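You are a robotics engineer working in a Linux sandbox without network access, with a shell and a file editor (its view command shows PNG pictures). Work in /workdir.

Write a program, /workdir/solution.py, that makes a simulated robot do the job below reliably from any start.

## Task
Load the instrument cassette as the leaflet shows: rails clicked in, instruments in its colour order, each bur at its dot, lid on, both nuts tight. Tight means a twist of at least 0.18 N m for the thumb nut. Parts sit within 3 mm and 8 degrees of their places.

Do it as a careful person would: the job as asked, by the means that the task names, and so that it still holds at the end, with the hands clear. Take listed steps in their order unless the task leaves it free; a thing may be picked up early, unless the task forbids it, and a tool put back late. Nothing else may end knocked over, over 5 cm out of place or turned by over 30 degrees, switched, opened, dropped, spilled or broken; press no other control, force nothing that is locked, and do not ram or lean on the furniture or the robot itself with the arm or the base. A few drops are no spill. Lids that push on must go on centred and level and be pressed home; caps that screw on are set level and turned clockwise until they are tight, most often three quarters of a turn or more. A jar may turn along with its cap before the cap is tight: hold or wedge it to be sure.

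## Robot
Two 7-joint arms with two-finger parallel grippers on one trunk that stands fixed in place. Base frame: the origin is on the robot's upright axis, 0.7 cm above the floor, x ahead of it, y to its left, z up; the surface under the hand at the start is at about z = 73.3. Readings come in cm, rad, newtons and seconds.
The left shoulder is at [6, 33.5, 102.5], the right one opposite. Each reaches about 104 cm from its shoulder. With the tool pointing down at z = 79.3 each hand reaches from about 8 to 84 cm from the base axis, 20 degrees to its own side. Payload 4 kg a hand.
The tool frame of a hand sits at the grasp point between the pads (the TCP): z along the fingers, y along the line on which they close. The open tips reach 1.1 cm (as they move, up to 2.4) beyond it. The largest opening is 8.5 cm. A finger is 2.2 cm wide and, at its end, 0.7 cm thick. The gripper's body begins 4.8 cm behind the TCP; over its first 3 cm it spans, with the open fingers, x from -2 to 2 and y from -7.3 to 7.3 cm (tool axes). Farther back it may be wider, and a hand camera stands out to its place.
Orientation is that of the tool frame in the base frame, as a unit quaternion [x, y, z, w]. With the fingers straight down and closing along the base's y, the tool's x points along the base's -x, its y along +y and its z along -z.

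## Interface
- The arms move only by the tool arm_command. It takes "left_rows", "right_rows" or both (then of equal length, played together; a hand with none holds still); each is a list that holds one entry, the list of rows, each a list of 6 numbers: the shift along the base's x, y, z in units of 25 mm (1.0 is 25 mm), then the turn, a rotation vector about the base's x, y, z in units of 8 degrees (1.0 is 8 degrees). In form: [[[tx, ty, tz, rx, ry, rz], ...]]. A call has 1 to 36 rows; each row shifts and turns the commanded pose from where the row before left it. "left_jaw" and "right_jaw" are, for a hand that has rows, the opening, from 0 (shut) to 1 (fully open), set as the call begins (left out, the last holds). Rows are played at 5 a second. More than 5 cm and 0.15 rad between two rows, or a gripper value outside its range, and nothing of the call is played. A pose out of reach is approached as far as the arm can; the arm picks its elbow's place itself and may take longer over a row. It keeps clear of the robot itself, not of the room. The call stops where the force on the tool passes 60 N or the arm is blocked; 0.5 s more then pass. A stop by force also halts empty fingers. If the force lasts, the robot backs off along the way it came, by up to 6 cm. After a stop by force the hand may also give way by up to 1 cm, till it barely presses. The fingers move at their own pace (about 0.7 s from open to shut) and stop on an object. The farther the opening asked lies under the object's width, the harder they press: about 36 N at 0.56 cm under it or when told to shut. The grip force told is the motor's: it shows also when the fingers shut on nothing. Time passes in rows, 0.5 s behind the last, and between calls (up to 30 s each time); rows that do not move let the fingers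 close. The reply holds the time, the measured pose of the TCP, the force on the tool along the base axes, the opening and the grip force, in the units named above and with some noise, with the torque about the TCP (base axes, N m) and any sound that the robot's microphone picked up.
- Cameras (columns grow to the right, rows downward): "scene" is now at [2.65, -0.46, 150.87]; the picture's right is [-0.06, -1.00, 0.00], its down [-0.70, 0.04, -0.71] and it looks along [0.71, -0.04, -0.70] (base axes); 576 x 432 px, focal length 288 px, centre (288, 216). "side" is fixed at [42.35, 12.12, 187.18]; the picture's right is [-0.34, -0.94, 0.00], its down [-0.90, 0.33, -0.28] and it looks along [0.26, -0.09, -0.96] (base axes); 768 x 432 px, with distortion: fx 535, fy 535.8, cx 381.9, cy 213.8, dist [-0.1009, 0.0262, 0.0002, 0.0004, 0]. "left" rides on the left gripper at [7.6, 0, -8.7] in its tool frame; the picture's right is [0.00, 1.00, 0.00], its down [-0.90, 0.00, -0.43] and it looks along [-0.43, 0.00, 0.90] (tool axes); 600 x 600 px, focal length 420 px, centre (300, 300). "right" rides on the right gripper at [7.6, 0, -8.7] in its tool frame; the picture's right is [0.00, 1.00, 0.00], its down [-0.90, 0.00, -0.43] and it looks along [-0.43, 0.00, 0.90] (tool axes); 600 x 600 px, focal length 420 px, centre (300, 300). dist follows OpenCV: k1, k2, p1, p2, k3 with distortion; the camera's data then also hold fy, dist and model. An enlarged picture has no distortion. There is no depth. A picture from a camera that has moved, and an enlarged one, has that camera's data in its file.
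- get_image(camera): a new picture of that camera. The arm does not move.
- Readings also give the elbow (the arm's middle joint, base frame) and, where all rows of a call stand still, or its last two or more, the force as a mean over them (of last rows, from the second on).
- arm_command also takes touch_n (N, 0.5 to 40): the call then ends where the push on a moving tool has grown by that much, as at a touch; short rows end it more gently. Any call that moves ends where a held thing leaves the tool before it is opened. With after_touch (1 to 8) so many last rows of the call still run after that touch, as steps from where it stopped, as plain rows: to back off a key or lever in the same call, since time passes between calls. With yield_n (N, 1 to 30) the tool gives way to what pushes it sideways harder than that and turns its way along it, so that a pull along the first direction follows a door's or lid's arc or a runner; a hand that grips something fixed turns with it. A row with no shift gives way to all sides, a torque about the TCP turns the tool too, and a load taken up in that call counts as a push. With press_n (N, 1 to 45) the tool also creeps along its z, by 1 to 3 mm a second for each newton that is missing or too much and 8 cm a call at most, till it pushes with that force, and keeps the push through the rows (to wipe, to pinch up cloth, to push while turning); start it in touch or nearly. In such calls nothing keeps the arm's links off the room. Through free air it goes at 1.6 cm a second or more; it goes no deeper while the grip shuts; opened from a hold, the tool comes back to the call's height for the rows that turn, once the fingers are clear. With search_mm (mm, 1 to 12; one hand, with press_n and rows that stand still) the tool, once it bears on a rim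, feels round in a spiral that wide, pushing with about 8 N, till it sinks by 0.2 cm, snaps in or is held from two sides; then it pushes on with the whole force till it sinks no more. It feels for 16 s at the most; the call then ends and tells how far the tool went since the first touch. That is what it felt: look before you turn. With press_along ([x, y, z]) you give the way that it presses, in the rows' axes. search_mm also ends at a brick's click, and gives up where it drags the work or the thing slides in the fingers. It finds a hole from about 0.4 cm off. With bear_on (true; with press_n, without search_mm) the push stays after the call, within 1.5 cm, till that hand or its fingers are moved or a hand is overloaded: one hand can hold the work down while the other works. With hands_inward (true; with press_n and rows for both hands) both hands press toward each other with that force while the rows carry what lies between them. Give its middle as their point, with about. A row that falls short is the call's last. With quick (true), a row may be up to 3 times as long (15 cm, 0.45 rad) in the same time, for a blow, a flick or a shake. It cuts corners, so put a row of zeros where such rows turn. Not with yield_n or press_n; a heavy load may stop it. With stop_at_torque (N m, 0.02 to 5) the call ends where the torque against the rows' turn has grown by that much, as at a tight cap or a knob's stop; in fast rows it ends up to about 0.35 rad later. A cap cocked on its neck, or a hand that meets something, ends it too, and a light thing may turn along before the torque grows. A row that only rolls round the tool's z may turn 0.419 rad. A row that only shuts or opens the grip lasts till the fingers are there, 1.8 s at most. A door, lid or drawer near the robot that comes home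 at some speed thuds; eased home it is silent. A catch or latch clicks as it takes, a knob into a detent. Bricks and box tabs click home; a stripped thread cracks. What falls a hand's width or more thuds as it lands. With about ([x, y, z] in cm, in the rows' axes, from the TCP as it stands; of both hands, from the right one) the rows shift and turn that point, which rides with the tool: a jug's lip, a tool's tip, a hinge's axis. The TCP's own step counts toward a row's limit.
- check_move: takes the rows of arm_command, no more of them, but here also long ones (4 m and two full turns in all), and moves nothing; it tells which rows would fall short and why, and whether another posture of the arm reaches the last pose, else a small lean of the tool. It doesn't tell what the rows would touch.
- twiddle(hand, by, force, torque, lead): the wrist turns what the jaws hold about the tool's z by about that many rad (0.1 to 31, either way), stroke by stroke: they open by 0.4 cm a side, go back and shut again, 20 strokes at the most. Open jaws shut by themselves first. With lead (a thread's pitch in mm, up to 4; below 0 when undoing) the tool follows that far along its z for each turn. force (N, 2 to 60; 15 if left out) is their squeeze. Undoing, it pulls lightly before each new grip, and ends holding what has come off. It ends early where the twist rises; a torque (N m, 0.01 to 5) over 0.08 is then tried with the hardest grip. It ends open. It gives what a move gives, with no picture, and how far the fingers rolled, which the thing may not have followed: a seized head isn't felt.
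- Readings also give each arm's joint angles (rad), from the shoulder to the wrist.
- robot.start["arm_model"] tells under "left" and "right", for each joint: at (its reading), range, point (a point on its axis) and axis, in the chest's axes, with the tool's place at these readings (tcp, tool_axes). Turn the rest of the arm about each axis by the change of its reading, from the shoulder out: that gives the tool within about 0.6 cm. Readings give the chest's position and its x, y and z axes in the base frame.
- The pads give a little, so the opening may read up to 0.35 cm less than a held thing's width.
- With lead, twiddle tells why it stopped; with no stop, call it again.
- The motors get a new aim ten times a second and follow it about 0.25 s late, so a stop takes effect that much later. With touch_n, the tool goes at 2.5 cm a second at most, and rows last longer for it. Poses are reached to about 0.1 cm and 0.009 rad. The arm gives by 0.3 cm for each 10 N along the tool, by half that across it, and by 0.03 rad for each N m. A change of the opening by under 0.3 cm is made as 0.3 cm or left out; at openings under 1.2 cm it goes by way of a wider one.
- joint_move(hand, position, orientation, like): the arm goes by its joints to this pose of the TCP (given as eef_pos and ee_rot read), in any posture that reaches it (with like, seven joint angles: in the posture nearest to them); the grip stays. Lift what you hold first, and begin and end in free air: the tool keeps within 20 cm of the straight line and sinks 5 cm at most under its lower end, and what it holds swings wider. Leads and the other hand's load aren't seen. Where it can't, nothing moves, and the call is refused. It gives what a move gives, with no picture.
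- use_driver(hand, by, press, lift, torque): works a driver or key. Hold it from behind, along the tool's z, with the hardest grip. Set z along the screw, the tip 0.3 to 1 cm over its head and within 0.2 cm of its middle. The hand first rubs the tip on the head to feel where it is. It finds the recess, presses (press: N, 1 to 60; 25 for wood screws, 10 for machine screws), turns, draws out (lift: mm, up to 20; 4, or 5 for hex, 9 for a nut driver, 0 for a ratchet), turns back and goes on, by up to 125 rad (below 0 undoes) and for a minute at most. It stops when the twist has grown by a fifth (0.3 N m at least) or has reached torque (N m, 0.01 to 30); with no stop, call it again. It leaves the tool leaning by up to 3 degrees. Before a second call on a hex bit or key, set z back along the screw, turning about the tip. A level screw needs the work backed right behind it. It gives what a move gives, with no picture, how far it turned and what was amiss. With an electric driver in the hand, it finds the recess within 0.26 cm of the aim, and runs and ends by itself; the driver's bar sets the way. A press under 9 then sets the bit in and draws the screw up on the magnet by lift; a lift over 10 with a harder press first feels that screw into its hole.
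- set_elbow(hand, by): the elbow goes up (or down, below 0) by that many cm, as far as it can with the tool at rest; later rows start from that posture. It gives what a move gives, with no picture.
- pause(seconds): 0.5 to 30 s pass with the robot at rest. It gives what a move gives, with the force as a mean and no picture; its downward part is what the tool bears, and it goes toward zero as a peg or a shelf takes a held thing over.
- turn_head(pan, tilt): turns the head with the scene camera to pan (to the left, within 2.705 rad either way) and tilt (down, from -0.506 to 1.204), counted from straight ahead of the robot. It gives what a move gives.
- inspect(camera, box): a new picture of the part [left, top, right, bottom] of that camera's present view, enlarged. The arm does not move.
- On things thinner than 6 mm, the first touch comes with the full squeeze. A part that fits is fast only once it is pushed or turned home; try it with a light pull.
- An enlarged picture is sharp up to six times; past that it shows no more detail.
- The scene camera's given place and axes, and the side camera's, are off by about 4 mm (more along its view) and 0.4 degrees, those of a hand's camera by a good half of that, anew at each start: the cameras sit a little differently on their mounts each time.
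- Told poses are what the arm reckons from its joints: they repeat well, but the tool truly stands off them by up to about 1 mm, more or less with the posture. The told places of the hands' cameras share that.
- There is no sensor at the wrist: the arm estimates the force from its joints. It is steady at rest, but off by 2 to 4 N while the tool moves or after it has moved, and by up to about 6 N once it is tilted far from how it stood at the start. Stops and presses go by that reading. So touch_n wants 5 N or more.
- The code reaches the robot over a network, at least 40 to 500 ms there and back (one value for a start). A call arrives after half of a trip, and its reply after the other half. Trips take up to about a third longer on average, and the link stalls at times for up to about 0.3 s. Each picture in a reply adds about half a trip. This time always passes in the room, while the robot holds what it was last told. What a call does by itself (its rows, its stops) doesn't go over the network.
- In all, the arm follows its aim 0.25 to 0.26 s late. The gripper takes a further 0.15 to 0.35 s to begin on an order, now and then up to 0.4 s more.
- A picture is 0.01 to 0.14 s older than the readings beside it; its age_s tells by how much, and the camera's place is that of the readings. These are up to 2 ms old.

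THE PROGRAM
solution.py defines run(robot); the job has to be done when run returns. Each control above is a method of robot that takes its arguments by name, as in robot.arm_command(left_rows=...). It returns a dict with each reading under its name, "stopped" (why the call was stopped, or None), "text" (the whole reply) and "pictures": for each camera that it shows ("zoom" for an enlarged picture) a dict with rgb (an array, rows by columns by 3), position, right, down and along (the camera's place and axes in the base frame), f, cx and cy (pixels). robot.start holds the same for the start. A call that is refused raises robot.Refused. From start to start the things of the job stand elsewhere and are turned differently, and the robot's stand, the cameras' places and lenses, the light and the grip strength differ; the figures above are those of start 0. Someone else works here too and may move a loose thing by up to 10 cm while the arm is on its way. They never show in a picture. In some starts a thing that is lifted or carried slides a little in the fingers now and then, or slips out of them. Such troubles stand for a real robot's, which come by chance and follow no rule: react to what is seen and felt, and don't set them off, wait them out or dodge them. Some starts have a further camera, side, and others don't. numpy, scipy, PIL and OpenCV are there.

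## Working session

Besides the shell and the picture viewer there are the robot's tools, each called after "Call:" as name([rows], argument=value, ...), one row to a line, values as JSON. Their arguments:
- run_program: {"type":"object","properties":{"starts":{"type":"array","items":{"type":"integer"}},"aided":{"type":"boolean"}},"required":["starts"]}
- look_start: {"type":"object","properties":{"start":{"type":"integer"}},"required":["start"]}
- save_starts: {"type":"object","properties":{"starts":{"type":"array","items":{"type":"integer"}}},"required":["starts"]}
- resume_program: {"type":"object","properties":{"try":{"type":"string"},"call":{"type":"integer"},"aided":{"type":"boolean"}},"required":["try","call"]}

Start 0 reads:
time: 0.0
left_eef_pos: [43.91, 13.61, 106.78]
left_ee_rot: [0.0, 1.0, 0.0, 0.0]
left_contact_force: [0.0, 0.0, 0.0]
left_ft_torque: [0.0, 0.0, 0.0]
left_gripper_width: 8.53
left_grip_force: 0.0
left_joint angles: [0.017, 0.347, -0.649, 1.44, 0.209, 1.426, 2.471]
left_elbow: [19.9, 33.41, 142.2]
right_eef_pos: [56.24, -37.31, 97.14]
right_ee_rot: [0.001, 1.0, -0.001, 0.0]
right_contact_force: [0.0, 0.0, 0.0]
right_ft_torque: [0.0, 0.0, 0.0]
right_gripper_width: 8.53
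right_grip_force: 0.0
right_joint angles: [0.524, 0.716, 1.133, 1.431, -0.648, 1.398, -2.522]
right_elbow: [30.7, -19.8, 133.79]
chest position: [-0.01, 0.0, 102.46]
chest axes: [[1.0, -0.0001, 0.0], [0.0001, 1.0, 0.0], [0.0, 0.0, 1.0]]
head pan, tilt: [-0.056, 0.777]
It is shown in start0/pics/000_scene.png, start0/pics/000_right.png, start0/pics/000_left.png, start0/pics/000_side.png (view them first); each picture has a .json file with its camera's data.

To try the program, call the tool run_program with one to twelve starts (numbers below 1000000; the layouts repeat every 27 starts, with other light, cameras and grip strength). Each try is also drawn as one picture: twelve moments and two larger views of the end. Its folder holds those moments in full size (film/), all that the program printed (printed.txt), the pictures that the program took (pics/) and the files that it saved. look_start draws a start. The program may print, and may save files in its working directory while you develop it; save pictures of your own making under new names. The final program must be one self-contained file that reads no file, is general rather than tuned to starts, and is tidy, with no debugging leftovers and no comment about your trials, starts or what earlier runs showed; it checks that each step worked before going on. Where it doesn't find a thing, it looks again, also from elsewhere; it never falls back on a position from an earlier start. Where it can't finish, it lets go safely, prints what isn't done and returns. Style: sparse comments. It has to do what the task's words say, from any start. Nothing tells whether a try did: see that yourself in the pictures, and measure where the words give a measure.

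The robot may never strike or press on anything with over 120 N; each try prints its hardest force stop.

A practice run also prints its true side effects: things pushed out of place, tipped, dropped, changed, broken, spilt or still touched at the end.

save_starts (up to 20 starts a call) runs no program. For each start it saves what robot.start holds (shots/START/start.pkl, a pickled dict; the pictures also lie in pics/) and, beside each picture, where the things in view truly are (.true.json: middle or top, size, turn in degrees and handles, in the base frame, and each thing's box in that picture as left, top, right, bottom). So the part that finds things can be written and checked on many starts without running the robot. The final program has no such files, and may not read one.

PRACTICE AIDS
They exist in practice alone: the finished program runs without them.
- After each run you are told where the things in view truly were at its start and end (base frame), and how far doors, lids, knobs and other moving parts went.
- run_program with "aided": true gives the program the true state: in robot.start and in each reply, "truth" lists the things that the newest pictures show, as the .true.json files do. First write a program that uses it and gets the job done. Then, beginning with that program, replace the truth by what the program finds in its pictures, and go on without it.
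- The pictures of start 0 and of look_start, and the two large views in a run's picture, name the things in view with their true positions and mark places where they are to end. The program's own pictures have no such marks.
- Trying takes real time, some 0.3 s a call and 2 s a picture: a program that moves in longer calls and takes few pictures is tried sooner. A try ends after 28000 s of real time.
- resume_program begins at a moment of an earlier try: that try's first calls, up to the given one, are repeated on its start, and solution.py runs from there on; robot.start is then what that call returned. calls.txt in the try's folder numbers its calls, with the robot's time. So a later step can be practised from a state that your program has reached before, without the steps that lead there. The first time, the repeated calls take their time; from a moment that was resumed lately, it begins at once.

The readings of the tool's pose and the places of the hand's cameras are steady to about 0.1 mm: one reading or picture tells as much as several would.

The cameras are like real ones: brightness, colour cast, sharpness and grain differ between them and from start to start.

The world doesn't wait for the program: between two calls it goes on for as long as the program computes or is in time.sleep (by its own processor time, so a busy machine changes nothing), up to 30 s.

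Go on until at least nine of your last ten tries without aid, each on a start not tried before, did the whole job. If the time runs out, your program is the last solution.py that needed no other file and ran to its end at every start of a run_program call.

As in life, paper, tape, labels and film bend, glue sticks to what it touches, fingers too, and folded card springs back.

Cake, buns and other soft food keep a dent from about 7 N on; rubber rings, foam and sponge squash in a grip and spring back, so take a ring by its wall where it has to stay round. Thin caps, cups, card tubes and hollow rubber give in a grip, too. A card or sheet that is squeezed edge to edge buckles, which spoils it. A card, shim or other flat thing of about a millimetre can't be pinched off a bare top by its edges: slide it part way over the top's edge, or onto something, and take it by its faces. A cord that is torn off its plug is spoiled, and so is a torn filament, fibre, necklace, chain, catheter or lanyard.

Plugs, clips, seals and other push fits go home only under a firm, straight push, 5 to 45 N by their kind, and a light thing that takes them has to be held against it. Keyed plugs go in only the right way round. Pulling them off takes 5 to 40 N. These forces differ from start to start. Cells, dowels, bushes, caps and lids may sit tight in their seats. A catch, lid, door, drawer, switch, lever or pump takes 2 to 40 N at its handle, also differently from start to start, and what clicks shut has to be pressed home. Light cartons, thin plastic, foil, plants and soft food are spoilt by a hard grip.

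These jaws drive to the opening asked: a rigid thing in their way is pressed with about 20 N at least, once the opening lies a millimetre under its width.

```bash
cd /workdir; ls -laR . | head -60; cat start0/pics/*.json | head -150; nproc; free -g
```

```text
.:
total 16
drwxr-xr-x  4 agent agent 4096 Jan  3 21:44 .
drwxr-xr-x 22 root  root  4096 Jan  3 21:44 ..
drwxr-xr-x  2 agent agent 4096 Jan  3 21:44 pics
drwxr-xr-x  3 agent agent 4096 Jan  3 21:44 start0

./pics:
total 8
drwxr-xr-x 2 agent agent 4096 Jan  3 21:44 .
drwxr-xr-x 4 agent agent 4096 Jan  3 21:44 ..

./start0:
total 12
drwxr-xr-x 3 agent agent 4096 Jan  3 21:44 .
drwxr-xr-x 4 agent agent 4096 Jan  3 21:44 ..
drwxr-xr-x 2 agent agent 4096 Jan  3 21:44 pics

./start0/pics:
total 1928
drwxr-xr-x 2 agent agent   4096 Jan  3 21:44 .
drwxr-xr-x 3 agent agent   4096 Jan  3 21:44 ..
-rw-r--r-- 1 agent agent    195 Jan  1  1970 000_left.json
-rw-r--r-- 1 agent agent 460597 Jan  1  1970 000_left.png
-rw-r--r-- 1 agent agent    195 Jan  1  1970 000_right.json
-rw-r--r-- 1 agent agent 507708 Jan  1  1970 000_right.png
-rw-r--r-- 1 agent agent    196 Jan  1  1970 000_scene.json
-rw-r--r-- 1 agent agent 414992 Jan  1  1970 000_scene.png
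-rw-r--r-- 1 agent agent    274 Jan  1  1970 000_side.json
-rw-r--r-- 1 agent agent 560974 Jan  1  1970 000_side.png
{"position": [36.32, 13.65, 115.56], "right": [0.0008, 1.0, -0.0004], "down": [0.9032, -0.0006, 0.4293], "along": [0.4293, -0.0007, -0.9032], "f": 420.1, "cx": 300.0, "cy": 300.0, "age_s": 0.043}{"position": [48.63, -37.29, 105.8], "right": [0.0017, 1.0, -0.0025], "down": [0.9027, -0.0005, 0.4303], "along": [0.4303, -0.0029, -0.9027], "f": 420.1, "cx": 300.0, "cy": 300.0, "age_s": 0.015}{"position": [2.65, -0.46, 150.87], "right": [-0.0555, -0.9985, 0.0], "down": [-0.6997, 0.0389, -0.7133], "along": [0.7122, -0.0396, -0.7008], "f": 288.2, "cx": 288.0, "cy": 216.0, "age_s": 0.025}{"position": [42.35, 12.12, 187.18], "right": [-0.3426, -0.9395, 0.0], "down": [-0.9027, 0.3292, -0.277], "along": [0.2602, -0.0949, -0.9609], "f": 535.0, "cx": 381.9, "cy": 213.8, "fy": 535.8, "dist": [-0.1009, 0.0262, 0.0002, 0.0004, 0], "model": "radial", "age_s": 0.089}2
               total        used        free      shared  buff/cache   available
Mem:               3           0           3           0           0           3
Swap:              0           0           0
```

View /workdir/start0/pics/000_scene.png

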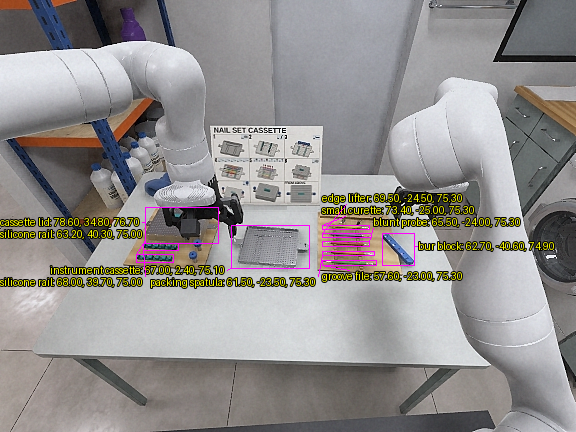

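View /workdir/start0/pics/000_right.png

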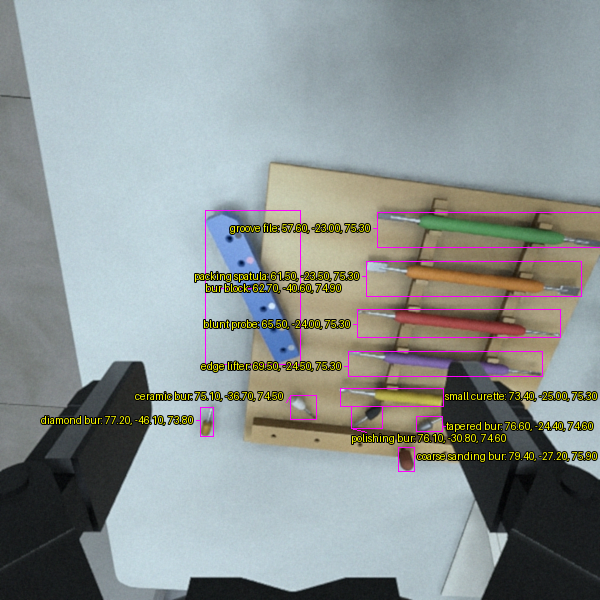

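View /workdir/start0/pics/000_left.png

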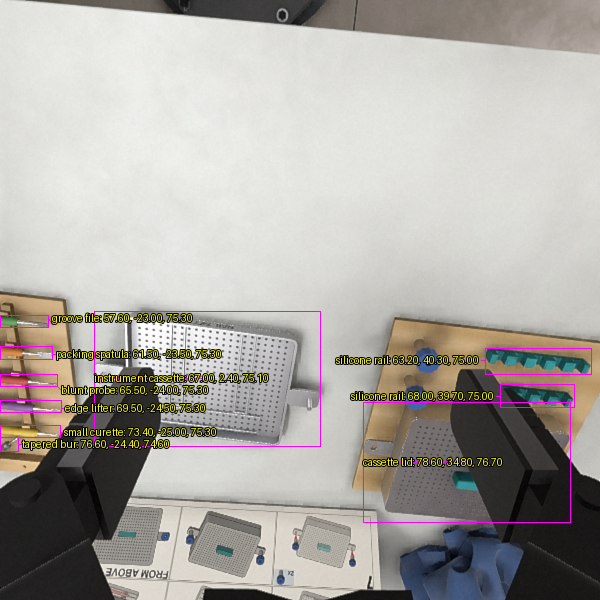

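View /workdir/start0/pics/000_side.png

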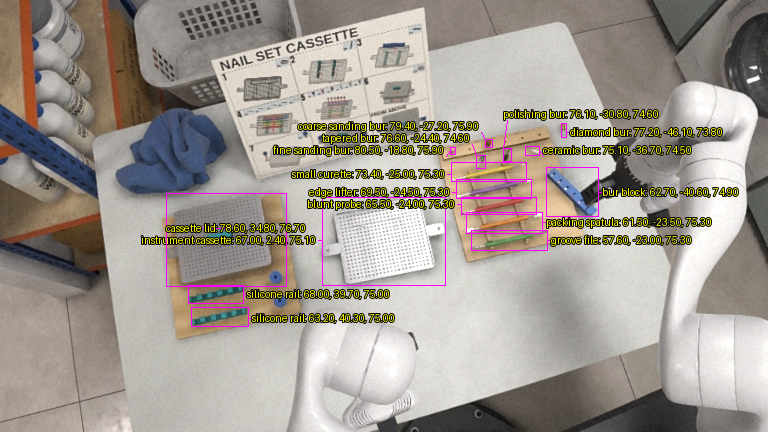

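Call:
save_starts(starts=[0,1,2,3,4,5,6,7,8,9,10,11,12,13,14,15,16,17,18,19])

```text
shots/0: start.pkl, pics/000_scene.true.json, pics/000_right.true.json, pics/000_left.true.json, pics/000_side.true.json
shots/1: start.pkl, pics/000_scene.true.json, pics/000_right.true.json, pics/000_left.true.json, pics/000_side.true.json
shots/2: start.pkl, pics/000_scene.true.json, pics/000_right.true.json, pics/000_left.true.json, pics/000_side.true.json
shots/3: start.pkl, pics/000_scene.true.json, pics/000_right.true.json, pics/000_left.true.json, pics/000_side.true.json
shots/4: start.pkl, pics/000_scene.true.json, pics/000_right.true.json, pics/000_left.true.json, pics/000_side.true.json
shots/5: start.pkl, pics/000_scene.true.json, pics/000_right.true.json, pics/000_left.true.json, pics/000_side.true.json
shots/6: start.pkl, pics/000_scene.true.json, pics/000_right.true.json, pics/000_left.true.json, pics/000_side.true.json
shots/7: start.pkl, pics/000_scene.true.json, pics/000_right.true.json, pics/000_left.true.json, pics/000_side.true.json
shots/8: start.pkl, pics/000_scene.true.json, pics/000_right.true.json, pics/000_left.true.json, pics/000_side.true.json
shots/9: start.pkl, pics/000_scene.true.json, pics/000_right.true.json, pics/000_left.true.json, pics/000_side.true.json
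shots/10: start.pkl, pics/000_scene.true.json, pics/000_right.true.json, pics/000_left.true.json, pics/000_side.true.json
shots/11: start.pkl, pics/000_scene.true.json, pics/000_right.true.json, pics/000_left.true.json, pics/000_side.true.json
shots/12: start.pkl, pics/000_scene.true.json, pics/000_right.true.json, pics/000_left.true.json, pics/000_side.true.json
shots/13: start.pkl, pics/000_scene.true.json, pics/000_right.true.json, pics/000_left.true.json, pics/000_side.true.json
shots/14: start.pkl, pics/000_scene.true.json, pics/000_right.true.json, pics/000_left.true.json, pics/000_side.true.json
shots/15: start.pkl, pics/000_scene.true.json, pics/000_right.true.json, pics/000_left.true.json, pics/000_side.true.json
shots/16: start.pkl, pics/000_scene.true.json, pics/000_right.true.json, pics/000_left.true.json, pics/000_side.true.json
shots/17: start.pkl, pics/000_scene.true.json, pics/000_right.true.json, pics/000_left.true.json, pics/000_side.true.json
shots/18: start.pkl, pics/000_scene.true.json, pics/000_right.true.json, pics/000_left.true.json, pics/000_side.true.json
shots/19: start.pkl, pics/000_scene.true.json, pics/000_right.true.json, pics/000_left.true.json, pics/000_side.true.json
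```

Call:
save_starts(starts=[20,21,22,23,24,25,26,27,28])

```text
shots/20: start.pkl, pics/000_scene.true.json, pics/000_right.true.json, pics/000_left.true.json, pics/000_side.true.json
shots/21: start.pkl, pics/000_scene.true.json, pics/000_right.true.json, pics/000_left.true.json, pics/000_side.true.json
shots/22: start.pkl, pics/000_scene.true.json, pics/000_right.true.json, pics/000_left.true.json, pics/000_side.true.json
shots/23: start.pkl, pics/000_scene.true.json, pics/000_right.true.json, pics/000_left.true.json, pics/000_side.true.json
shots/24: start.pkl, pics/000_scene.true.json, pics/000_right.true.json, pics/000_left.true.json, pics/000_side.true.json
shots/25: start.pkl, pics/000_scene.true.json, pics/000_right.true.json, pics/000_left.true.json, pics/000_side.true.json
shots/26: start.pkl, pics/000_scene.true.json, pics/000_right.true.json, pics/000_left.true.json, pics/000_side.true.json
shots/27: start.pkl, pics/000_scene.true.json, pics/000_right.true.json, pics/000_left.true.json, pics/000_side.true.json
shots/28: start.pkl, pics/000_scene.true.json, pics/000_right.true.json, pics/000_left.true.json, pics/000_side.true.json
```

```bash
cd /workdir; ls shots/0/pics; cat shots/0/pics/000_side.true.json; echo; python3 -c "
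import pickle
d=pickle.load(open('shots/0/start.pkl','rb'))
for k,v in d.items():
    if k=='pictures':
        for c,p in v.items(): print(c,{a:(b if a!='rgb' else b.shape) for a,b in p.items()})
    else: print(k,repr(v))
"; python3 -V; python3 -c "import cv2,scipy,numpy;print(cv2.__version__,scipy.__version__,numpy.__version__)"; pip list 2>/dev/null; which gcc g++ cc
```

```text
000_left.json
000_left.png
000_left.true.json
000_right.json
000_right.png
000_right.true.json
000_scene.json
000_scene.png
000_scene.true.json
000_side.json
000_side.png
000_side.true.json
{"time_s": 0.0, "things": [{"name": "instrument cassette", "centre": [67.0, 2.4, 75.1], "size": [26.6, 16.0, 3.6], "yaw": -99.0, "tilt": 0, "foot_top_z": [73.3, 76.9], "box": [322, 197, 445, 285]}, {"name": "tapered bur", "centre": [76.6, -24.4, 74.6], "size": [1.0, 1.0, 3.5], "yaw": 36.0, "tilt": 93, "foot_top_z": [74.0, 75.3], "box": [476, 155, 485, 168]}, {"name": "diamond bur", "centre": [77.2, -46.1, 73.8], "size": [1.0, 1.0, 3.5], "yaw": 73.0, "tilt": 90, "foot_top_z": [73.3, 74.4], "box": [561, 123, 566, 137]}, {"name": "ceramic bur", "centre": [75.1, -36.7, 74.5], "size": [1.0, 1.0, 3.5], "yaw": -53.0, "tilt": 83, "foot_top_z": [73.7, 75.3], "box": [525, 146, 539, 155]}, {"name": "coarse sanding bur", "centre": [79.4, -27.2, 75.9], "size": [1.3, 1.3, 3.6], "yaw": -97.0, "tilt": 0, "foot_top_z": [74.1, 77.7], "box": [485, 139, 492, 147]}, {"name": "fine sanding bur", "centre": [80.5, -18.8, 75.9], "size": [1.1, 1.1, 3.5], "yaw": -97.0, "tilt": 0, "foot_top_z": [74.1, 77.6], "box": [450, 147, 455, 154]}, {"name": "polishing bur", "centre": [76.1, -30.8, 74.6], "size": [1.0, 1.0, 3.6], "yaw": -137.0, "tilt": 90, "foot_top_z": [74.1, 75.2], "box": [503, 148, 511, 161]}, {"name": "bur block", "centre":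 [62.7, -40.6, 74.9], "size": [13.4, 2.2, 1.5], "yaw": -158.0, "tilt": 0, "foot_top_z": [74.1, 75.6], "box": [546, 167, 598, 216]}, {"name": "blunt probe", "centre": [65.5, -24.0, 75.3], "size": [17.2, 1.0, 1.0], "yaw": -97.0, "tilt": 0, "foot_top_z": [74.8, 75.8], "box": [461, 197, 536, 214]}, {"name": "small curette", "centre": [73.4, -25.0, 75.3], "size": [17.2, 1.0, 1.0], "yaw": -97.0, "tilt": 0, "foot_top_z": [74.8, 75.8], "box": [451, 162, 526, 181]}, {"name": "groove file", "centre": [57.6, -23.0, 75.3], "size": [17.2, 1.0, 1.0], "yaw": -97.0, "tilt": 0, "foot_top_z": [74.8, 75.8], "box": [471, 230, 547, 250]}, {"name": "edge lifter", "centre": [69.5, -24.5, 75.3], "size": [17.2, 1.0, 1.0], "yaw": -97.0, "tilt": 0, "foot_top_z": [74.8, 75.8], "box": [456, 179, 531, 198]}, {"name": "packing spatula", "centre": [61.5, -23.5, 75.3], "size": [17.2, 1.0, 1.0], "yaw": -97.0, "tilt": 0, "foot_top_z": [74.8, 75.8], "box": [466, 212, 542, 233]}, {"name": "cassette lid", "centre": [78.6, 34.8, 76.7], "size": [26.6, 16.0, 5.1], "yaw": -97.0, "tilt": 0, "foot_top_z": [74.1, 79.2], "box": [166, 193, 286, 286]}, {"name": "silicone rail", "centre": [63.2, 40.3, 75.0], "size": [1.2, 11.4, 1.8], "yaw": -7.0, "tilt": 0, "foot_top_z": [74.1, 75.9], "box": [191, 307, 248, 326]}, {"name": "silicone rail", "centre": [68.0, 39.7, 75.0], "size": [1.2, 11.4, 1.8], "yaw": -7.0, "tilt": 0, "foot_top_z": [74.1, 75.9], "box": [188, 285, 243, 303]}]}
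stopped None
text 'time: 0.0\nleft_eef_pos: [43.91, 13.61, 106.78]\nleft_ee_rot: [0.0, 1.0, 0.0, 0.0]\nleft_contact_force: [0.0, 0.0, 0.0]\nleft_ft_torque: [0.0, 0.0, 0.0]\nleft_gripper_width: 8.53\nleft_grip_force: 0.0\nleft_joint angles: [0.017, 0.347, -0.649, 1.44, 0.209, 1.426, 2.471]\nleft_elbow: [19.9, 33.41, 142.2]\nright_eef_pos: [56.24, -37.31, 97.14]\nright_ee_rot: [0.001, 1.0, -0.001, 0.0]\nright_contact_force: [0.0, 0.0, 0.0]\nright_ft_torque: [0.0, 0.0, 0.0]\nright_gripper_width: 8.53\nright_grip_force: 0.0\nright_joint angles: [0.524, 0.716, 1.133, 1.431, -0.648, 1.398, -2.522]\nright_elbow: [30.7, -19.8, 133.79]\nchest position: [-0.01, 0.0, 102.46]\nchest axes: [[1.0, -0.0001, 0.0], [0.0001, 1.0, 0.0], [0.0, 0.0, 1.0]]\nhead pan, tilt: [-0.056, 0.777]'
time 0.0
left_eef_pos [43.91, 13.61, 106.78]
left_ee_rot [0.0, 1.0, 0.0, 0.0]
left_contact_force [0.0, 0.0, 0.0]
left_ft_torque [0.0, 0.0, 0.0]
left_gripper_width 8.53
left_grip_force 0.0
left_joint angles [0.017, 0.347, -0.649, 1.44, 0.209, 1.426, 2.471]
left_elbow [19.9, 33.41, 142.2]
right_eef_pos [56.24, -37.31, 97.14]
right_ee_rot [0.001, 1.0, -0.001, 0.0]
right_contact_force [0.0, 0.0, 0.0]
right_ft_torque [0.0, 0.0, 0.0]
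right_gripper_width 8.53
right_grip_force 0.0
right_joint angles [0.524, 0.716, 1.133, 1.431, -0.648, 1.398, -2.522]
right_elbow [30.7, -19.8, 133.79]
chest position [-0.01, 0.0, 102.46]
chest axes [[1.0, -0.0001, 0.0], [0.0001, 1.0, 0.0], [0.0, 0.0, 1.0]]
head pan, tilt [-0.056, 0.777]
scene {'position': array([  2.65,  -0.46, 150.87]), 'right': array([-0.0555, -0.9985,  0.    ]), 'down': array([-0.6997,  0.0389, -0.7133]), 'along': array([ 0.7122, -0.0396, -0.7008]), 'f': 288.2, 'cx': 288.0, 'cy': 216.0, 'age_s': 0.025, 'rgb': (432, 576, 3)}
right {'position': array([ 48.63, -37.29, 105.8 ]), 'right': array([ 0.0017,  1.    , -0.0025]), 'down': array([ 9.027e-01, -5.000e-04,  4.303e-01]), 'along': array([ 0.4303, -0.0029, -0.9027]), 'f': 420.1, 'cx': 300.0, 'cy': 300.0, 'age_s': 0.015, 'rgb': (600, 600, 3)}
left {'position': array([ 36.32,  13.65, 115.56]), 'right': array([ 8.e-04,  1.e+00, -4.e-04]), 'down': array([ 9.032e-01, -6.000e-04,  4.293e-01]), 'along': array([ 4.293e-01, -7.000e-04, -9.032e-01]), 'f': 420.1, 'cx': 300.0, 'cy': 300.0, 'age_s': 0.043, 'rgb': (600, 600, 3)}
side {'position': array([ 42.35,  12.12, 187.18]), 'right': array([-0.3426, -0.9395,  0.    ]), 'down': array([-0.9027,  0.3292, -0.277 ]), 'along': array([ 0.2602, -0.0949, -0.9609]), 'f': 535.0, 'cx': 381.9, 'cy': 213.8, 'fy': 535.8, 'dist': array([-0.1009,  0.0262,  0.0002,  0.0004,  0.    ]), 'model': 'radial', 'age_s': 0.089, 'rgb': (432, 768, 3)}
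arm_model {'left': {'at': [0.01763, 0.3468, -0.64996, 1.44042, 0.20961, 1.42541, 2.47226], 'range': [[-3.05433, 3.05433], [-2.19911, 2.19911], [-3.05433, 3.05433], [0.03491, 2.53073], [-3.05433, 3.05433], [-2.04204, 2.04204], [-3.05433, 3.05433]], 'point': [[6.0, 33.0, -12.84], [6.01, 33.54, 0.0], [13.17, 34.05, 19.79], [19.95, 33.42, 39.7], [35.75, 20.13, 36.79], [43.95, 13.61, 35.24], [43.93, 13.61, 18.5]], 'axis': [[0.0, 0.0, -1.0], [0.0176, 0.9998, 0.0], [0.3398, -0.006, 0.9405], [0.5831, 0.7859, -0.2057], [0.7758, -0.6138, -0.146], [0.6205, 0.7842, 0.0001], [-0.0009, 0.0008, -1.0]], 'slides': [False, False, False, False, False, False, False], 'tcp': [43.92, 13.62, 4.29], 'tool_axes': [[-1.0, -0.0001, 0.0009], [-0.0001, 1.0, 0.0008], [-0.0009, 0.0008, -1.0]]}, 'right': {'at': [0.5236, 0.71611, 1.13272, 1.43117, -0.64664, 1.39801, -2.52287], 'range': [[-3.05433, 3.05433], [-2.19911, 2.19911], [-3.05433, 3.05433], [0.03491, 2.53073], [-3.05433, 3.05433], [-2.04204, 2.04204], [-3.05433, 3.05433]], 'point': [[6.0, -33.0, -12.84], [6.27, -33.47, 0.0], [18.55, -27.11, 15.87], [30.75, -19.75, 31.36], [47.71, -31.23, 27.43], [56.21, -37.28, 25.62], [56.23, -37.29, 8.87]], 'axis': [[0.0, 0.0, 1.0], [-0.5001, 0.866, 0.0], [-0.5684, -0.3283, -0.7544], [0.3794, 0.709, -0.5944], [-0.802, 0.5723, 0.1707], [0.5807, 0.8141, -0.0009], [-0.0004, 0.0014, 1.0]], 'slides': [False, False, False, False, False, False, False], 'tcp': [56.24, -37.31, -5.33], 'tool_axes': [[-1.0, 0.0009, -0.0004], [0.0009, 1.0, -0.0014], [0.0004, -0.0014, -1.0]]}}
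Python 3.13.15
4.12.0 1.16.1 2.3.5which: no gcc in (/usr/local/sbin:/usr/local/bin:/usr/sbin:/usr/bin:/sbin:/bin)
which: no g++ in (/usr/local/sbin:/usr/local/bin:/usr/sbin:/usr/bin:/sbin:/bin)
which: no cc in (/usr/local/sbin:/usr/local/bin:/usr/sbin:/usr/bin:/sbin:/bin)
```

```bash
cd /workdir; mkdir -p tmp; python3 -c "
import pickle,numpy as np,cv2
for part in range(3):
    ims=[]
    for s in range(part*9,part*9+9):
        d=pickle.load(open(f'shots/{s}/start.pkl','rb'))
        im=d['pictures']['scene']['rgb'].copy()
        print(s,list(d['pictures']),im.shape,d['pictures']['scene']['position'],d['pictures']['scene']['f'],d['left_eef_pos'],d['right_eef_pos'],d['pictures']['left']['f'])
        im=cv2.resize(im,(576,432))
        cv2.putText(im,str(s),(10,30),0,1,(255,0,0),2)
        ims.append(im)
    g=np.vstack([np.hstack(ims[i*3:i*3+3]) for i in range(3)])
    cv2.imwrite(f'tmp/scenes{part}.png',g[:,:,::-1])
"
```

```text
0 ['scene', 'right', 'left', 'side'] (432, 576, 3) [  2.65  -0.46 150.87] 288.2 [43.91, 13.61, 106.78] [56.24, -37.31, 97.14] 420.1
1 ['scene', 'right', 'left', 'side'] (432, 576, 3) [  2.02   0.94 149.96] 224.5 [50.02, 21.19, 103.75] [48.71, -23.89, 105.99] 420.1
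2 ['scene', 'right', 'left', 'side'] (432, 576, 3) [2.0500e+00 1.4000e-01 1.4991e+02] 222.4 [45.02, 9.41, 102.96] [48.22, -25.12, 106.73] 420.1
3 ['scene', 'right', 'left', 'side'] (432, 576, 3) [  2.02  -0.78 149.92] 256.9 [45.25, 8.21, 107.92] [45.01, -30.39, 107.95] 420.1
4 ['scene', 'right', 'left', 'side'] (432, 576, 3) [  2.09  -0.81 150.03] 229.2 [53.24, 10.47, 100.63] [45.06, -30.44, 106.59] 420.1
5 ['scene', 'right', 'left', 'side'] (432, 576, 3) [  1.92  -0.31 149.75] 243.5 [37.31, 4.76, 102.74] [45.48, -29.71, 104.08] 420.1
6 ['scene', 'right', 'left', 'side'] (432, 576, 3) [  2.28   1.4  150.44] 252.2 [54.11, 31.71, 97.23] [44.43, -12.07, 105.17] 420.1
7 ['scene', 'right', 'left', 'side'] (432, 576, 3) [  2.3    0.61 150.32] 289.9 [51.56, 17.23, 103.04] [49.22, -23.05, 99.69] 420.1
8 ['scene', 'right', 'left', 'side'] (432, 576, 3) [  1.87  -0.48 149.7 ] 240.1 [37.58, 2.39, 101.61] [50.05, -37.71, 101.73] 420.1
9 ['scene', 'right', 'left', 'side'] (432, 576, 3) [2.0100e+00 1.4000e-01 1.4986e+02] 220.0 [54.21, 3.37, 107.62] [45.18, -37.26, 103.93] 420.1
10 ['scene', 'right', 'left', 'side'] (432, 576, 3) [  2.25   0.   150.21] 297.9 [44.39, 11.93, 106.27] [49.26, -23.02, 100.75] 420.1
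11 ['scene', 'right', 'left', 'side'] (432, 576, 3) [  2.03   0.94 149.96] 247.6 [52.43, 14.45, 99.65] [46.8, -27.65, 105.16] 420.1
12 ['scene', 'right', 'left', 'side'] (432, 576, 3) [  1.9   -0.79 149.78] 251.8 [54.07, 5.19, 108.11] [43.88, -32.07, 106.87] 420.1
13 ['scene', 'right', 'left', 'side'] (432, 576, 3) [2.0600e+00 1.3000e-01 1.4993e+02] 231.8 [52.83, 12.8, 100.34] [48.68, -24.31, 100.35] 420.1
14 ['scene', 'right', 'left', 'side'] (432, 576, 3) [  2.28  -1.12 150.37] 228.9 [37.38, 4.13, 106.15] [50.75, -36.74, 102.87] 420.1
15 ['scene', 'right', 'left', 'side'] (432, 576, 3) [2.3400e+00 4.0000e-02 1.5034e+02] 264.4 [50.86, 19.2, 104.27] [51.66, -35.6, 98.63] 420.1
16 ['scene', 'right', 'left', 'side'] (432, 576, 3) [1.6100e+00 8.0000e-02 1.4936e+02] 248.0 [42.61, 17.3, 109.2] [46.38, -28.43, 108.29] 420.1
17 ['scene', 'right', 'left', 'side'] (432, 576, 3) [2.5800e+00 4.0000e-02 1.5072e+02] 290.1 [44.83, 10.03, 106.76] [55.53, -26.98, 97.65] 420.1
18 ['scene', 'right', 'left', 'side'] (432, 576, 3) [  1.24   1.14 149.04] 266.1 [47.49, 26.37, 106.78] [50.26, -20.64, 105.62] 420.1
19 ['scene', 'right', 'left', 'side'] (432, 576, 3) [ 2.3500e+00 -8.0000e-02  1.5035e+02] 217.8 [53.19, 11.21, 99.74] [46.23, -28.54, 108.27] 420.1
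20 ['scene', 'right', 'left', 'side'] (432, 576, 3) [  1.98   0.8  149.87] 291.6 [49.47, 22.53, 102.88] [50.15, -21.05, 103.58] 420.1
21 ['scene', 'right', 'left', 'side'] (432, 576, 3) [  2.08   0.16 149.97] 221.5 [45.62, 5.65, 98.85] [53.25, -33.23, 99.55] 420.1
22 ['scene', 'right', 'left', 'side'] (432, 576, 3) [  1.92   0.78 149.79] 234.2 [43.34, 15.12, 107.11] [50.52, -20.12, 105.01] 420.1
23 ['scene', 'right', 'left', 'side'] (432, 576, 3) [  2.47   0.89 150.62] 257.8 [43.02, 16.2, 106.0] [48.33, -24.93, 105.05] 420.1
24 ['scene', 'right', 'left', 'side'] (432, 576, 3) [  2.15   1.01 150.15] 272.9 [51.5, 17.16, 104.36] [50.03, -21.24, 99.49] 420.1
25 ['scene', 'right', 'left', 'side'] (432, 576, 3) [  2.23  -0.28 150.19] 257.6 [44.51, 11.64, 105.58] [45.03, -30.45, 108.39] 420.1
26 ['scene', 'right', 'left', 'side'] (432, 576, 3) [2.1600e+00 1.0000e-02 1.5006e+02] 254.5 [45.3, 7.85, 104.57] [51.28, -36.1, 99.48] 420.1
```

View /workdir/tmp/scenes0.png

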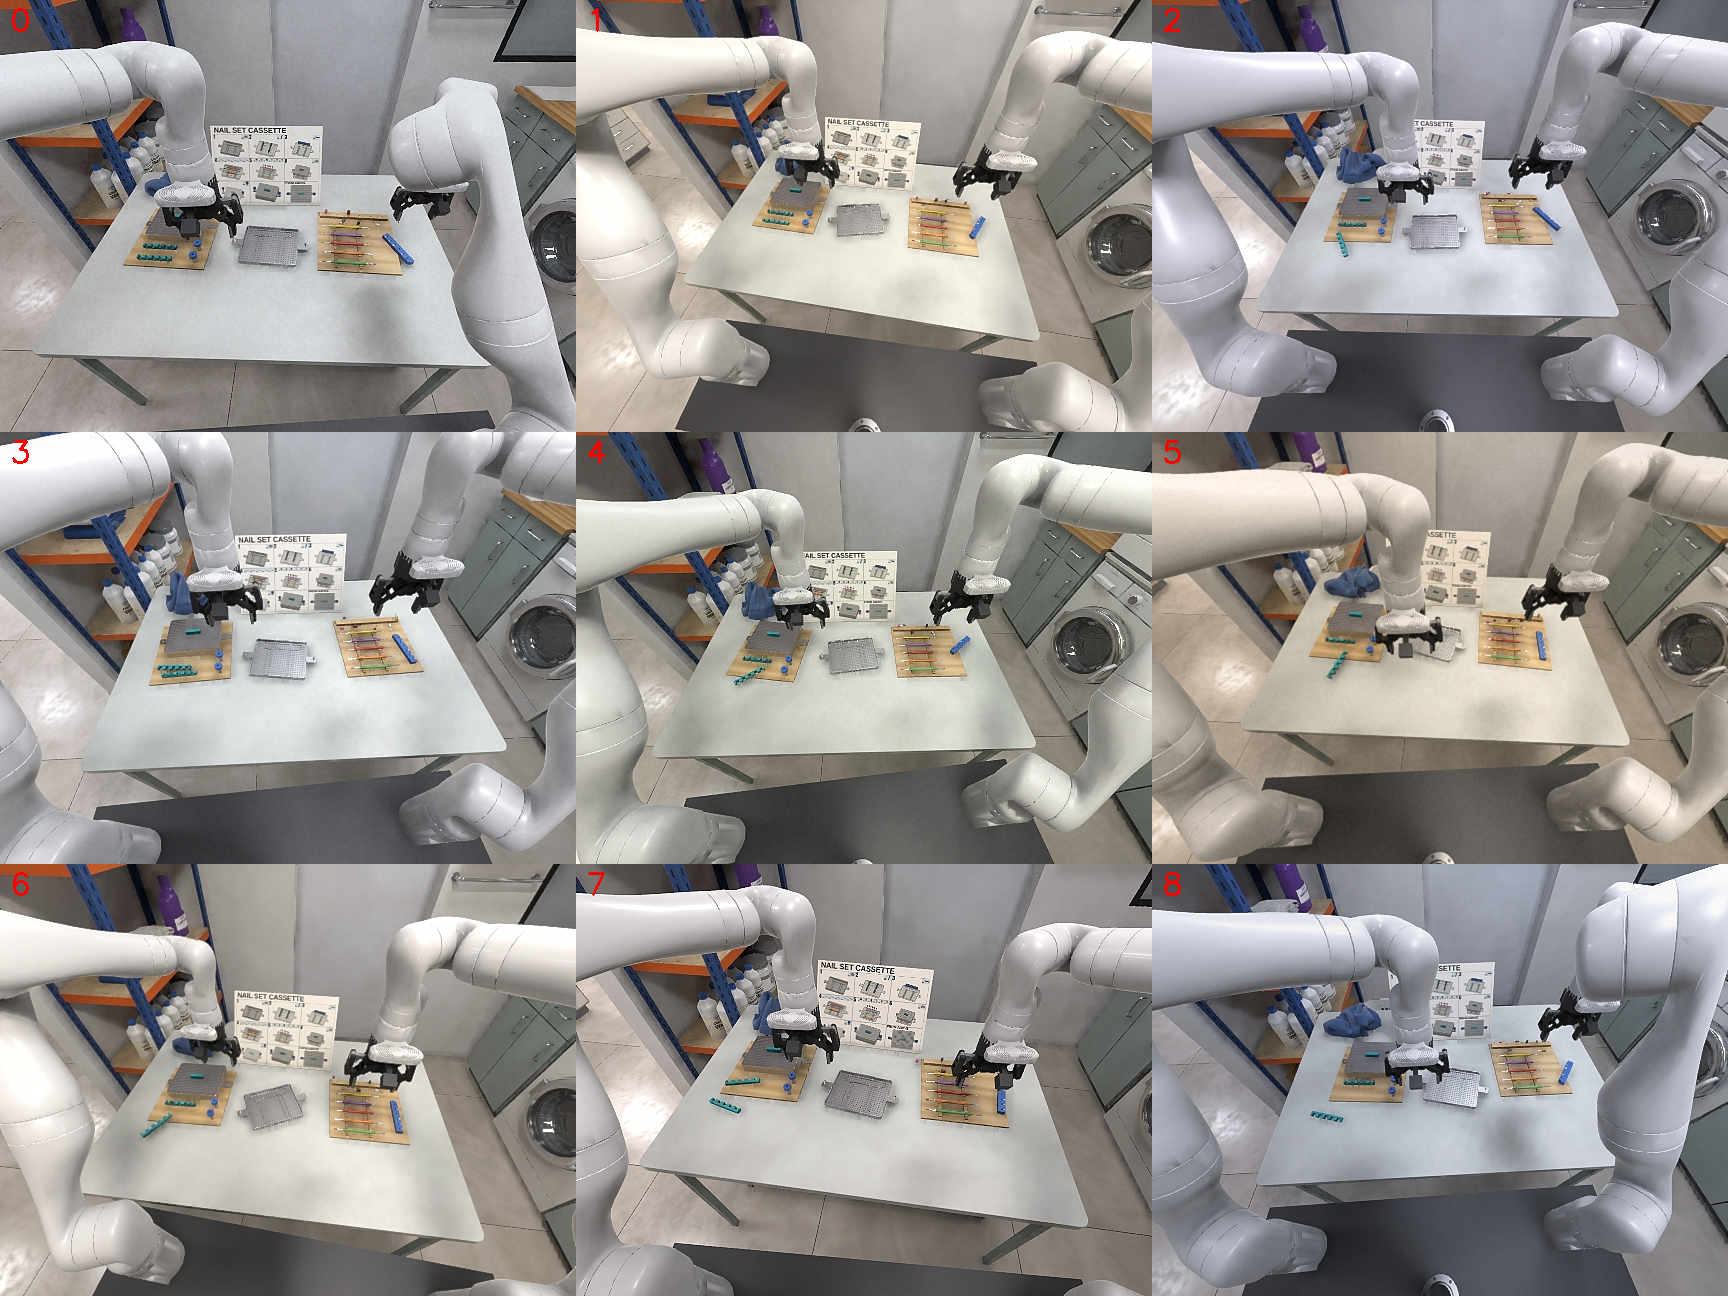

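```bash
cd /workdir; cat > tmp/truth.py <<'E'
import json,glob,sys
def truth(s):
    out={}
    for f in sorted(glob.glob(f'/workdir/shots/{s}/pics/*.true.json')):
        for t in json.load(open(f))['things']:
            out[(t['name'],tuple(t['centre']))]=t
    return sorted(out.values(),key=lambda t:t['name'])
if __name__=='__main__':
    for s in range(29):
        T=truth(s)
        def f(n): return ' '.join(f"{t['centre']}y{t['yaw']:.0f}t{t['tilt']}".replace(' ','') for t in T if t['name']==n)
        print(s,len(T),'cas',f('instrument cassette'),'lid',f('cassette lid'),'blk',f('bur block'),'rail',f('silicone rail'))
    from collections import Counter
    c=Counter((t['name'],tuple(t['size'])) for s in range(27) for t in truth(s))
    for k,v in sorted(c.items()): print(k,v)
E
python3 tmp/truth.py
```

```text
0 16 cas [67.0,2.4,75.1]y-99t0 lid [78.6,34.8,76.7]y-97t0 blk [62.7,-40.6,74.9]y-158t0 rail [63.2,40.3,75.0]y-7t0 [68.0,39.7,75.0]y-7t0
1 16 cas [61.2,10.3,75.1]y-78t0 lid [70.8,40.4,76.6]y-93t0 blk [62.3,-38.6,74.7]y148t9 rail [55.0,44.6,75.0]y-3t0 [59.8,44.4,75.0]y-3t0
2 16 cas [53.9,2.6,75.4]y-88t0 lid [67.0,33.5,76.9]y-90t0 blk [61.3,-44.7,75.1]y38t9 rail [46.6,38.6,74.8]y-179t93 [55.8,36.9,75.3]y0t0
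3 16 cas [57.2,-2.7,76.6]y-101t0 lid [69.3,28.1,78.2]y-89t0 blk [57.1,-48.4,76.4]y9t0 rail [53.2,31.3,76.5]y1t0 [56.3,33.7,76.2]y-6t90
4 16 cas [60.2,-3.0,76.6]y-88t0 lid [71.2,28.8,78.1]y-103t0 blk [60.2,-48.3,76.2]y127t7 rail [54.1,36.2,76.2]y94t90 [61.1,34.7,76.5]y-13t0
5 16 cas [62.8,-0.3,75.5]y-110t0 lid [73.6,30.3,77.0]y-98t0 blk [58.1,-41.9,75.2]y-10t0 rail [52.4,34.2,74.8]y172t91 [63.0,35.3,75.4]y-8t0
6 16 cas [56.8,16.4,74.8]y-62t0 lid [62.9,48.0,76.4]y-85t0 blk [59.0,-28.5,74.6]y3t0 rail [41.7,55.0,74.2]y147t90 [51.5,50.6,74.7]y5t0
7 16 cas [64.0,6.9,76.3]y-102t0 lid [78.6,39.2,77.9]y-93t0 blk [65.5,-39.8,76.1]y-14t0 rail [55.7,49.8,75.1]y162t90 [65.6,47.3,75.9]y-167t90
8 16 cas [53.4,-8.6,76.1]y-105t0 lid [67.6,22.0,77.7]y-95t0 blk [56.5,-53.0,75.8]y142t9 rail [43.6,36.1,74.9]y-16t90 [56.8,26.4,76.0]y-5t0
9 16 cas [53.7,-4.6,75.5]y-92t0 lid [67.1,25.3,77.1]y-94t0 blk [57.5,-46.2,75.3]y-2t0 rail [48.6,34.9,75.0]y-146t90 [56.2,29.5,75.4]y-4t0
10 16 cas [68.5,6.5,75.3]y-96t0 lid [76.9,35.4,76.8]y-95t0 blk [67.9,-42.0,74.9]y-98t6 rail [57.3,41.3,74.7]y175t91 [66.1,39.8,75.2]y-5t0
11 16 cas [59.4,6.5,75.0]y-71t0 lid [71.2,37.3,76.5]y-90t0 blk [62.3,-37.3,74.7]y0t0 rail [50.8,44.9,74.3]y180t96 [60.0,40.9,74.9]y0t0
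12 16 cas [57.1,-4.3,76.8]y-79t0 lid [65.7,26.9,78.3]y-92t0 blk [60.8,-49.6,76.4]y32t9 rail [49.0,33.7,76.4]y-154t90 [54.6,30.8,76.7]y-2t0
13 16 cas [58.6,3.2,76.6]y-113t0 lid [66.1,35.5,78.1]y-89t0 blk [66.9,-40.2,76.3]y6t0 rail [46.2,36.9,76.0]y-179t89 [54.8,38.7,76.5]y1t0
14 16 cas [64.1,-8.6,76.7]y-92t0 lid [76.8,23.2,78.2]y-95t0 blk [68.4,-53.6,76.2]y-169t14 rail [54.8,28.6,75.5]y-1t90 [65.9,27.6,76.6]y-5t0
15 16 cas [64.3,3.9,75.5]y-98t0 lid [76.2,31.8,77.1]y-99t0 blk [59.2,-40.5,75.3]y-6t0 rail [60.9,37.7,75.4]y-9t0 [65.6,36.9,75.4]y-9t0
16 16 cas [57.3,7.1,76.7]y-92t0 lid [67.3,38.7,78.3]y-92t0 blk [62.4,-35.7,76.5]y3t0 rail [46.4,49.0,76.0]y178t86 [55.5,46.4,76.3]y1t90
17 16 cas [58.2,6.7,75.6]y-84t0 lid [67.0,36.1,77.2]y-84t0 blk [66.8,-40.0,75.4]y-152t0 rail [42.9,40.3,74.4]y16t90 [55.5,38.4,75.5]y6t0
18 16 cas [54.4,13.7,76.6]y-79t0 lid [65.0,47.7,78.2]y-87t0 blk [62.8,-28.6,76.4]y35t0 rail [40.7,56.2,75.4]y-160t90 [53.6,50.5,76.5]y3t0
19 16 cas [63.6,-7.3,75.4]y-91t0 lid [75.1,29.0,77.0]y-91t0 blk [69.3,-51.3,75.2]y-171t0 rail [54.3,35.8,74.8]y179t96 [64.0,32.8,75.3]y-1t0
20 16 cas [57.1,6.3,76.1]y-90t0 lid [66.6,40.3,77.6]y-95t0 blk [62.4,-35.9,75.8]y104t6 rail [45.0,50.7,75.3]y175t87 [54.7,51.3,75.7]y19t90
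21 16 cas [58.9,-2.7,75.2]y-93t0 lid [66.8,30.9,76.8]y-90t0 blk [58.0,-45.7,75.0]y0t0 rail [49.0,37.1,74.8]y-176t90 [55.6,34.4,75.1]y0t0
22 16 cas [56.5,8.2,76.5]y-97t0 lid [66.6,42.1,78.0]y-87t0 blk [64.9,-38.1,76.0]y-160t12 rail [43.3,50.5,75.7]y-140t90 [52.4,51.3,76.1]y1t90
23 16 cas [60.1,-0.7,75.7]y-90t0 lid [68.9,38.9,77.2]y-89t0 blk [65.6,-39.8,75.4]y2t0 rail [45.2,46.4,74.5]y42t90 [54.7,43.8,75.3]y11t90
24 16 cas [63.1,11.4,75.3]y-93t0 lid [74.0,40.7,76.9]y-102t0 blk [59.5,-32.3,75.1]y-6t0 rail [57.7,53.2,74.9]y165t90 [63.7,46.4,75.2]y-12t0
25 16 cas [65.2,1.0,76.2]y-80t0 lid [72.8,31.5,77.7]y-90t0 blk [65.4,-43.0,75.9]y-1t0 rail [52.0,35.2,75.0]y5t90 [61.6,34.9,76.1]y0t0
26 16 cas [58.5,-3.4,76.3]y-93t0 lid [73.1,27.8,77.8]y-101t0 blk [59.7,-43.4,76.0]y-4t0 rail [56.7,40.0,75.9]y177t90 [63.1,38.5,75.9]y157t90
27 16 cas [67.0,2.4,76.8]y-99t0 lid [78.6,34.8,78.3]y-97t0 blk [62.7,-40.6,76.5]y-158t0 rail [63.2,40.3,76.7]y-7t0 [68.0,39.7,76.7]y-7t0
28 16 cas [61.2,10.3,76.3]y-78t0 lid [70.8,40.4,77.9]y-93t0 blk [62.3,-38.6,75.9]y148t9 rail [55.0,44.6,76.2]y-3t0 [59.8,44.4,76.2]y-3t0
('blunt probe', (17.2, 1.0, 1.0)) 27
('bur block', (13.4, 2.2, 1.5)) 27
('cassette lid', (26.6, 16.0, 5.1)) 27
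('ceramic bur', (1.0, 1.0, 3.5)) 27
('coarse sanding bur', (1.3, 1.3, 3.6)) 27
('diamond bur', (1.0, 1.0, 3.5)) 27
('edge lifter', (17.2, 1.0, 1.0)) 27
('fine sanding bur', (1.1, 1.1, 3.5)) 27
('groove file', (17.2, 1.0, 1.0)) 27
('instrument cassette', (26.6, 16.0, 3.6)) 27
('packing spatula', (17.2, 1.0, 1.0)) 27
('polishing bur', (1.0, 1.0, 3.6)) 27
('silicone rail', (1.2, 11.4, 1.8)) 54
('small curette', (17.2, 1.0, 1.0)) 27
('tapered bur', (1.0, 1.0, 3.5)) 27
```

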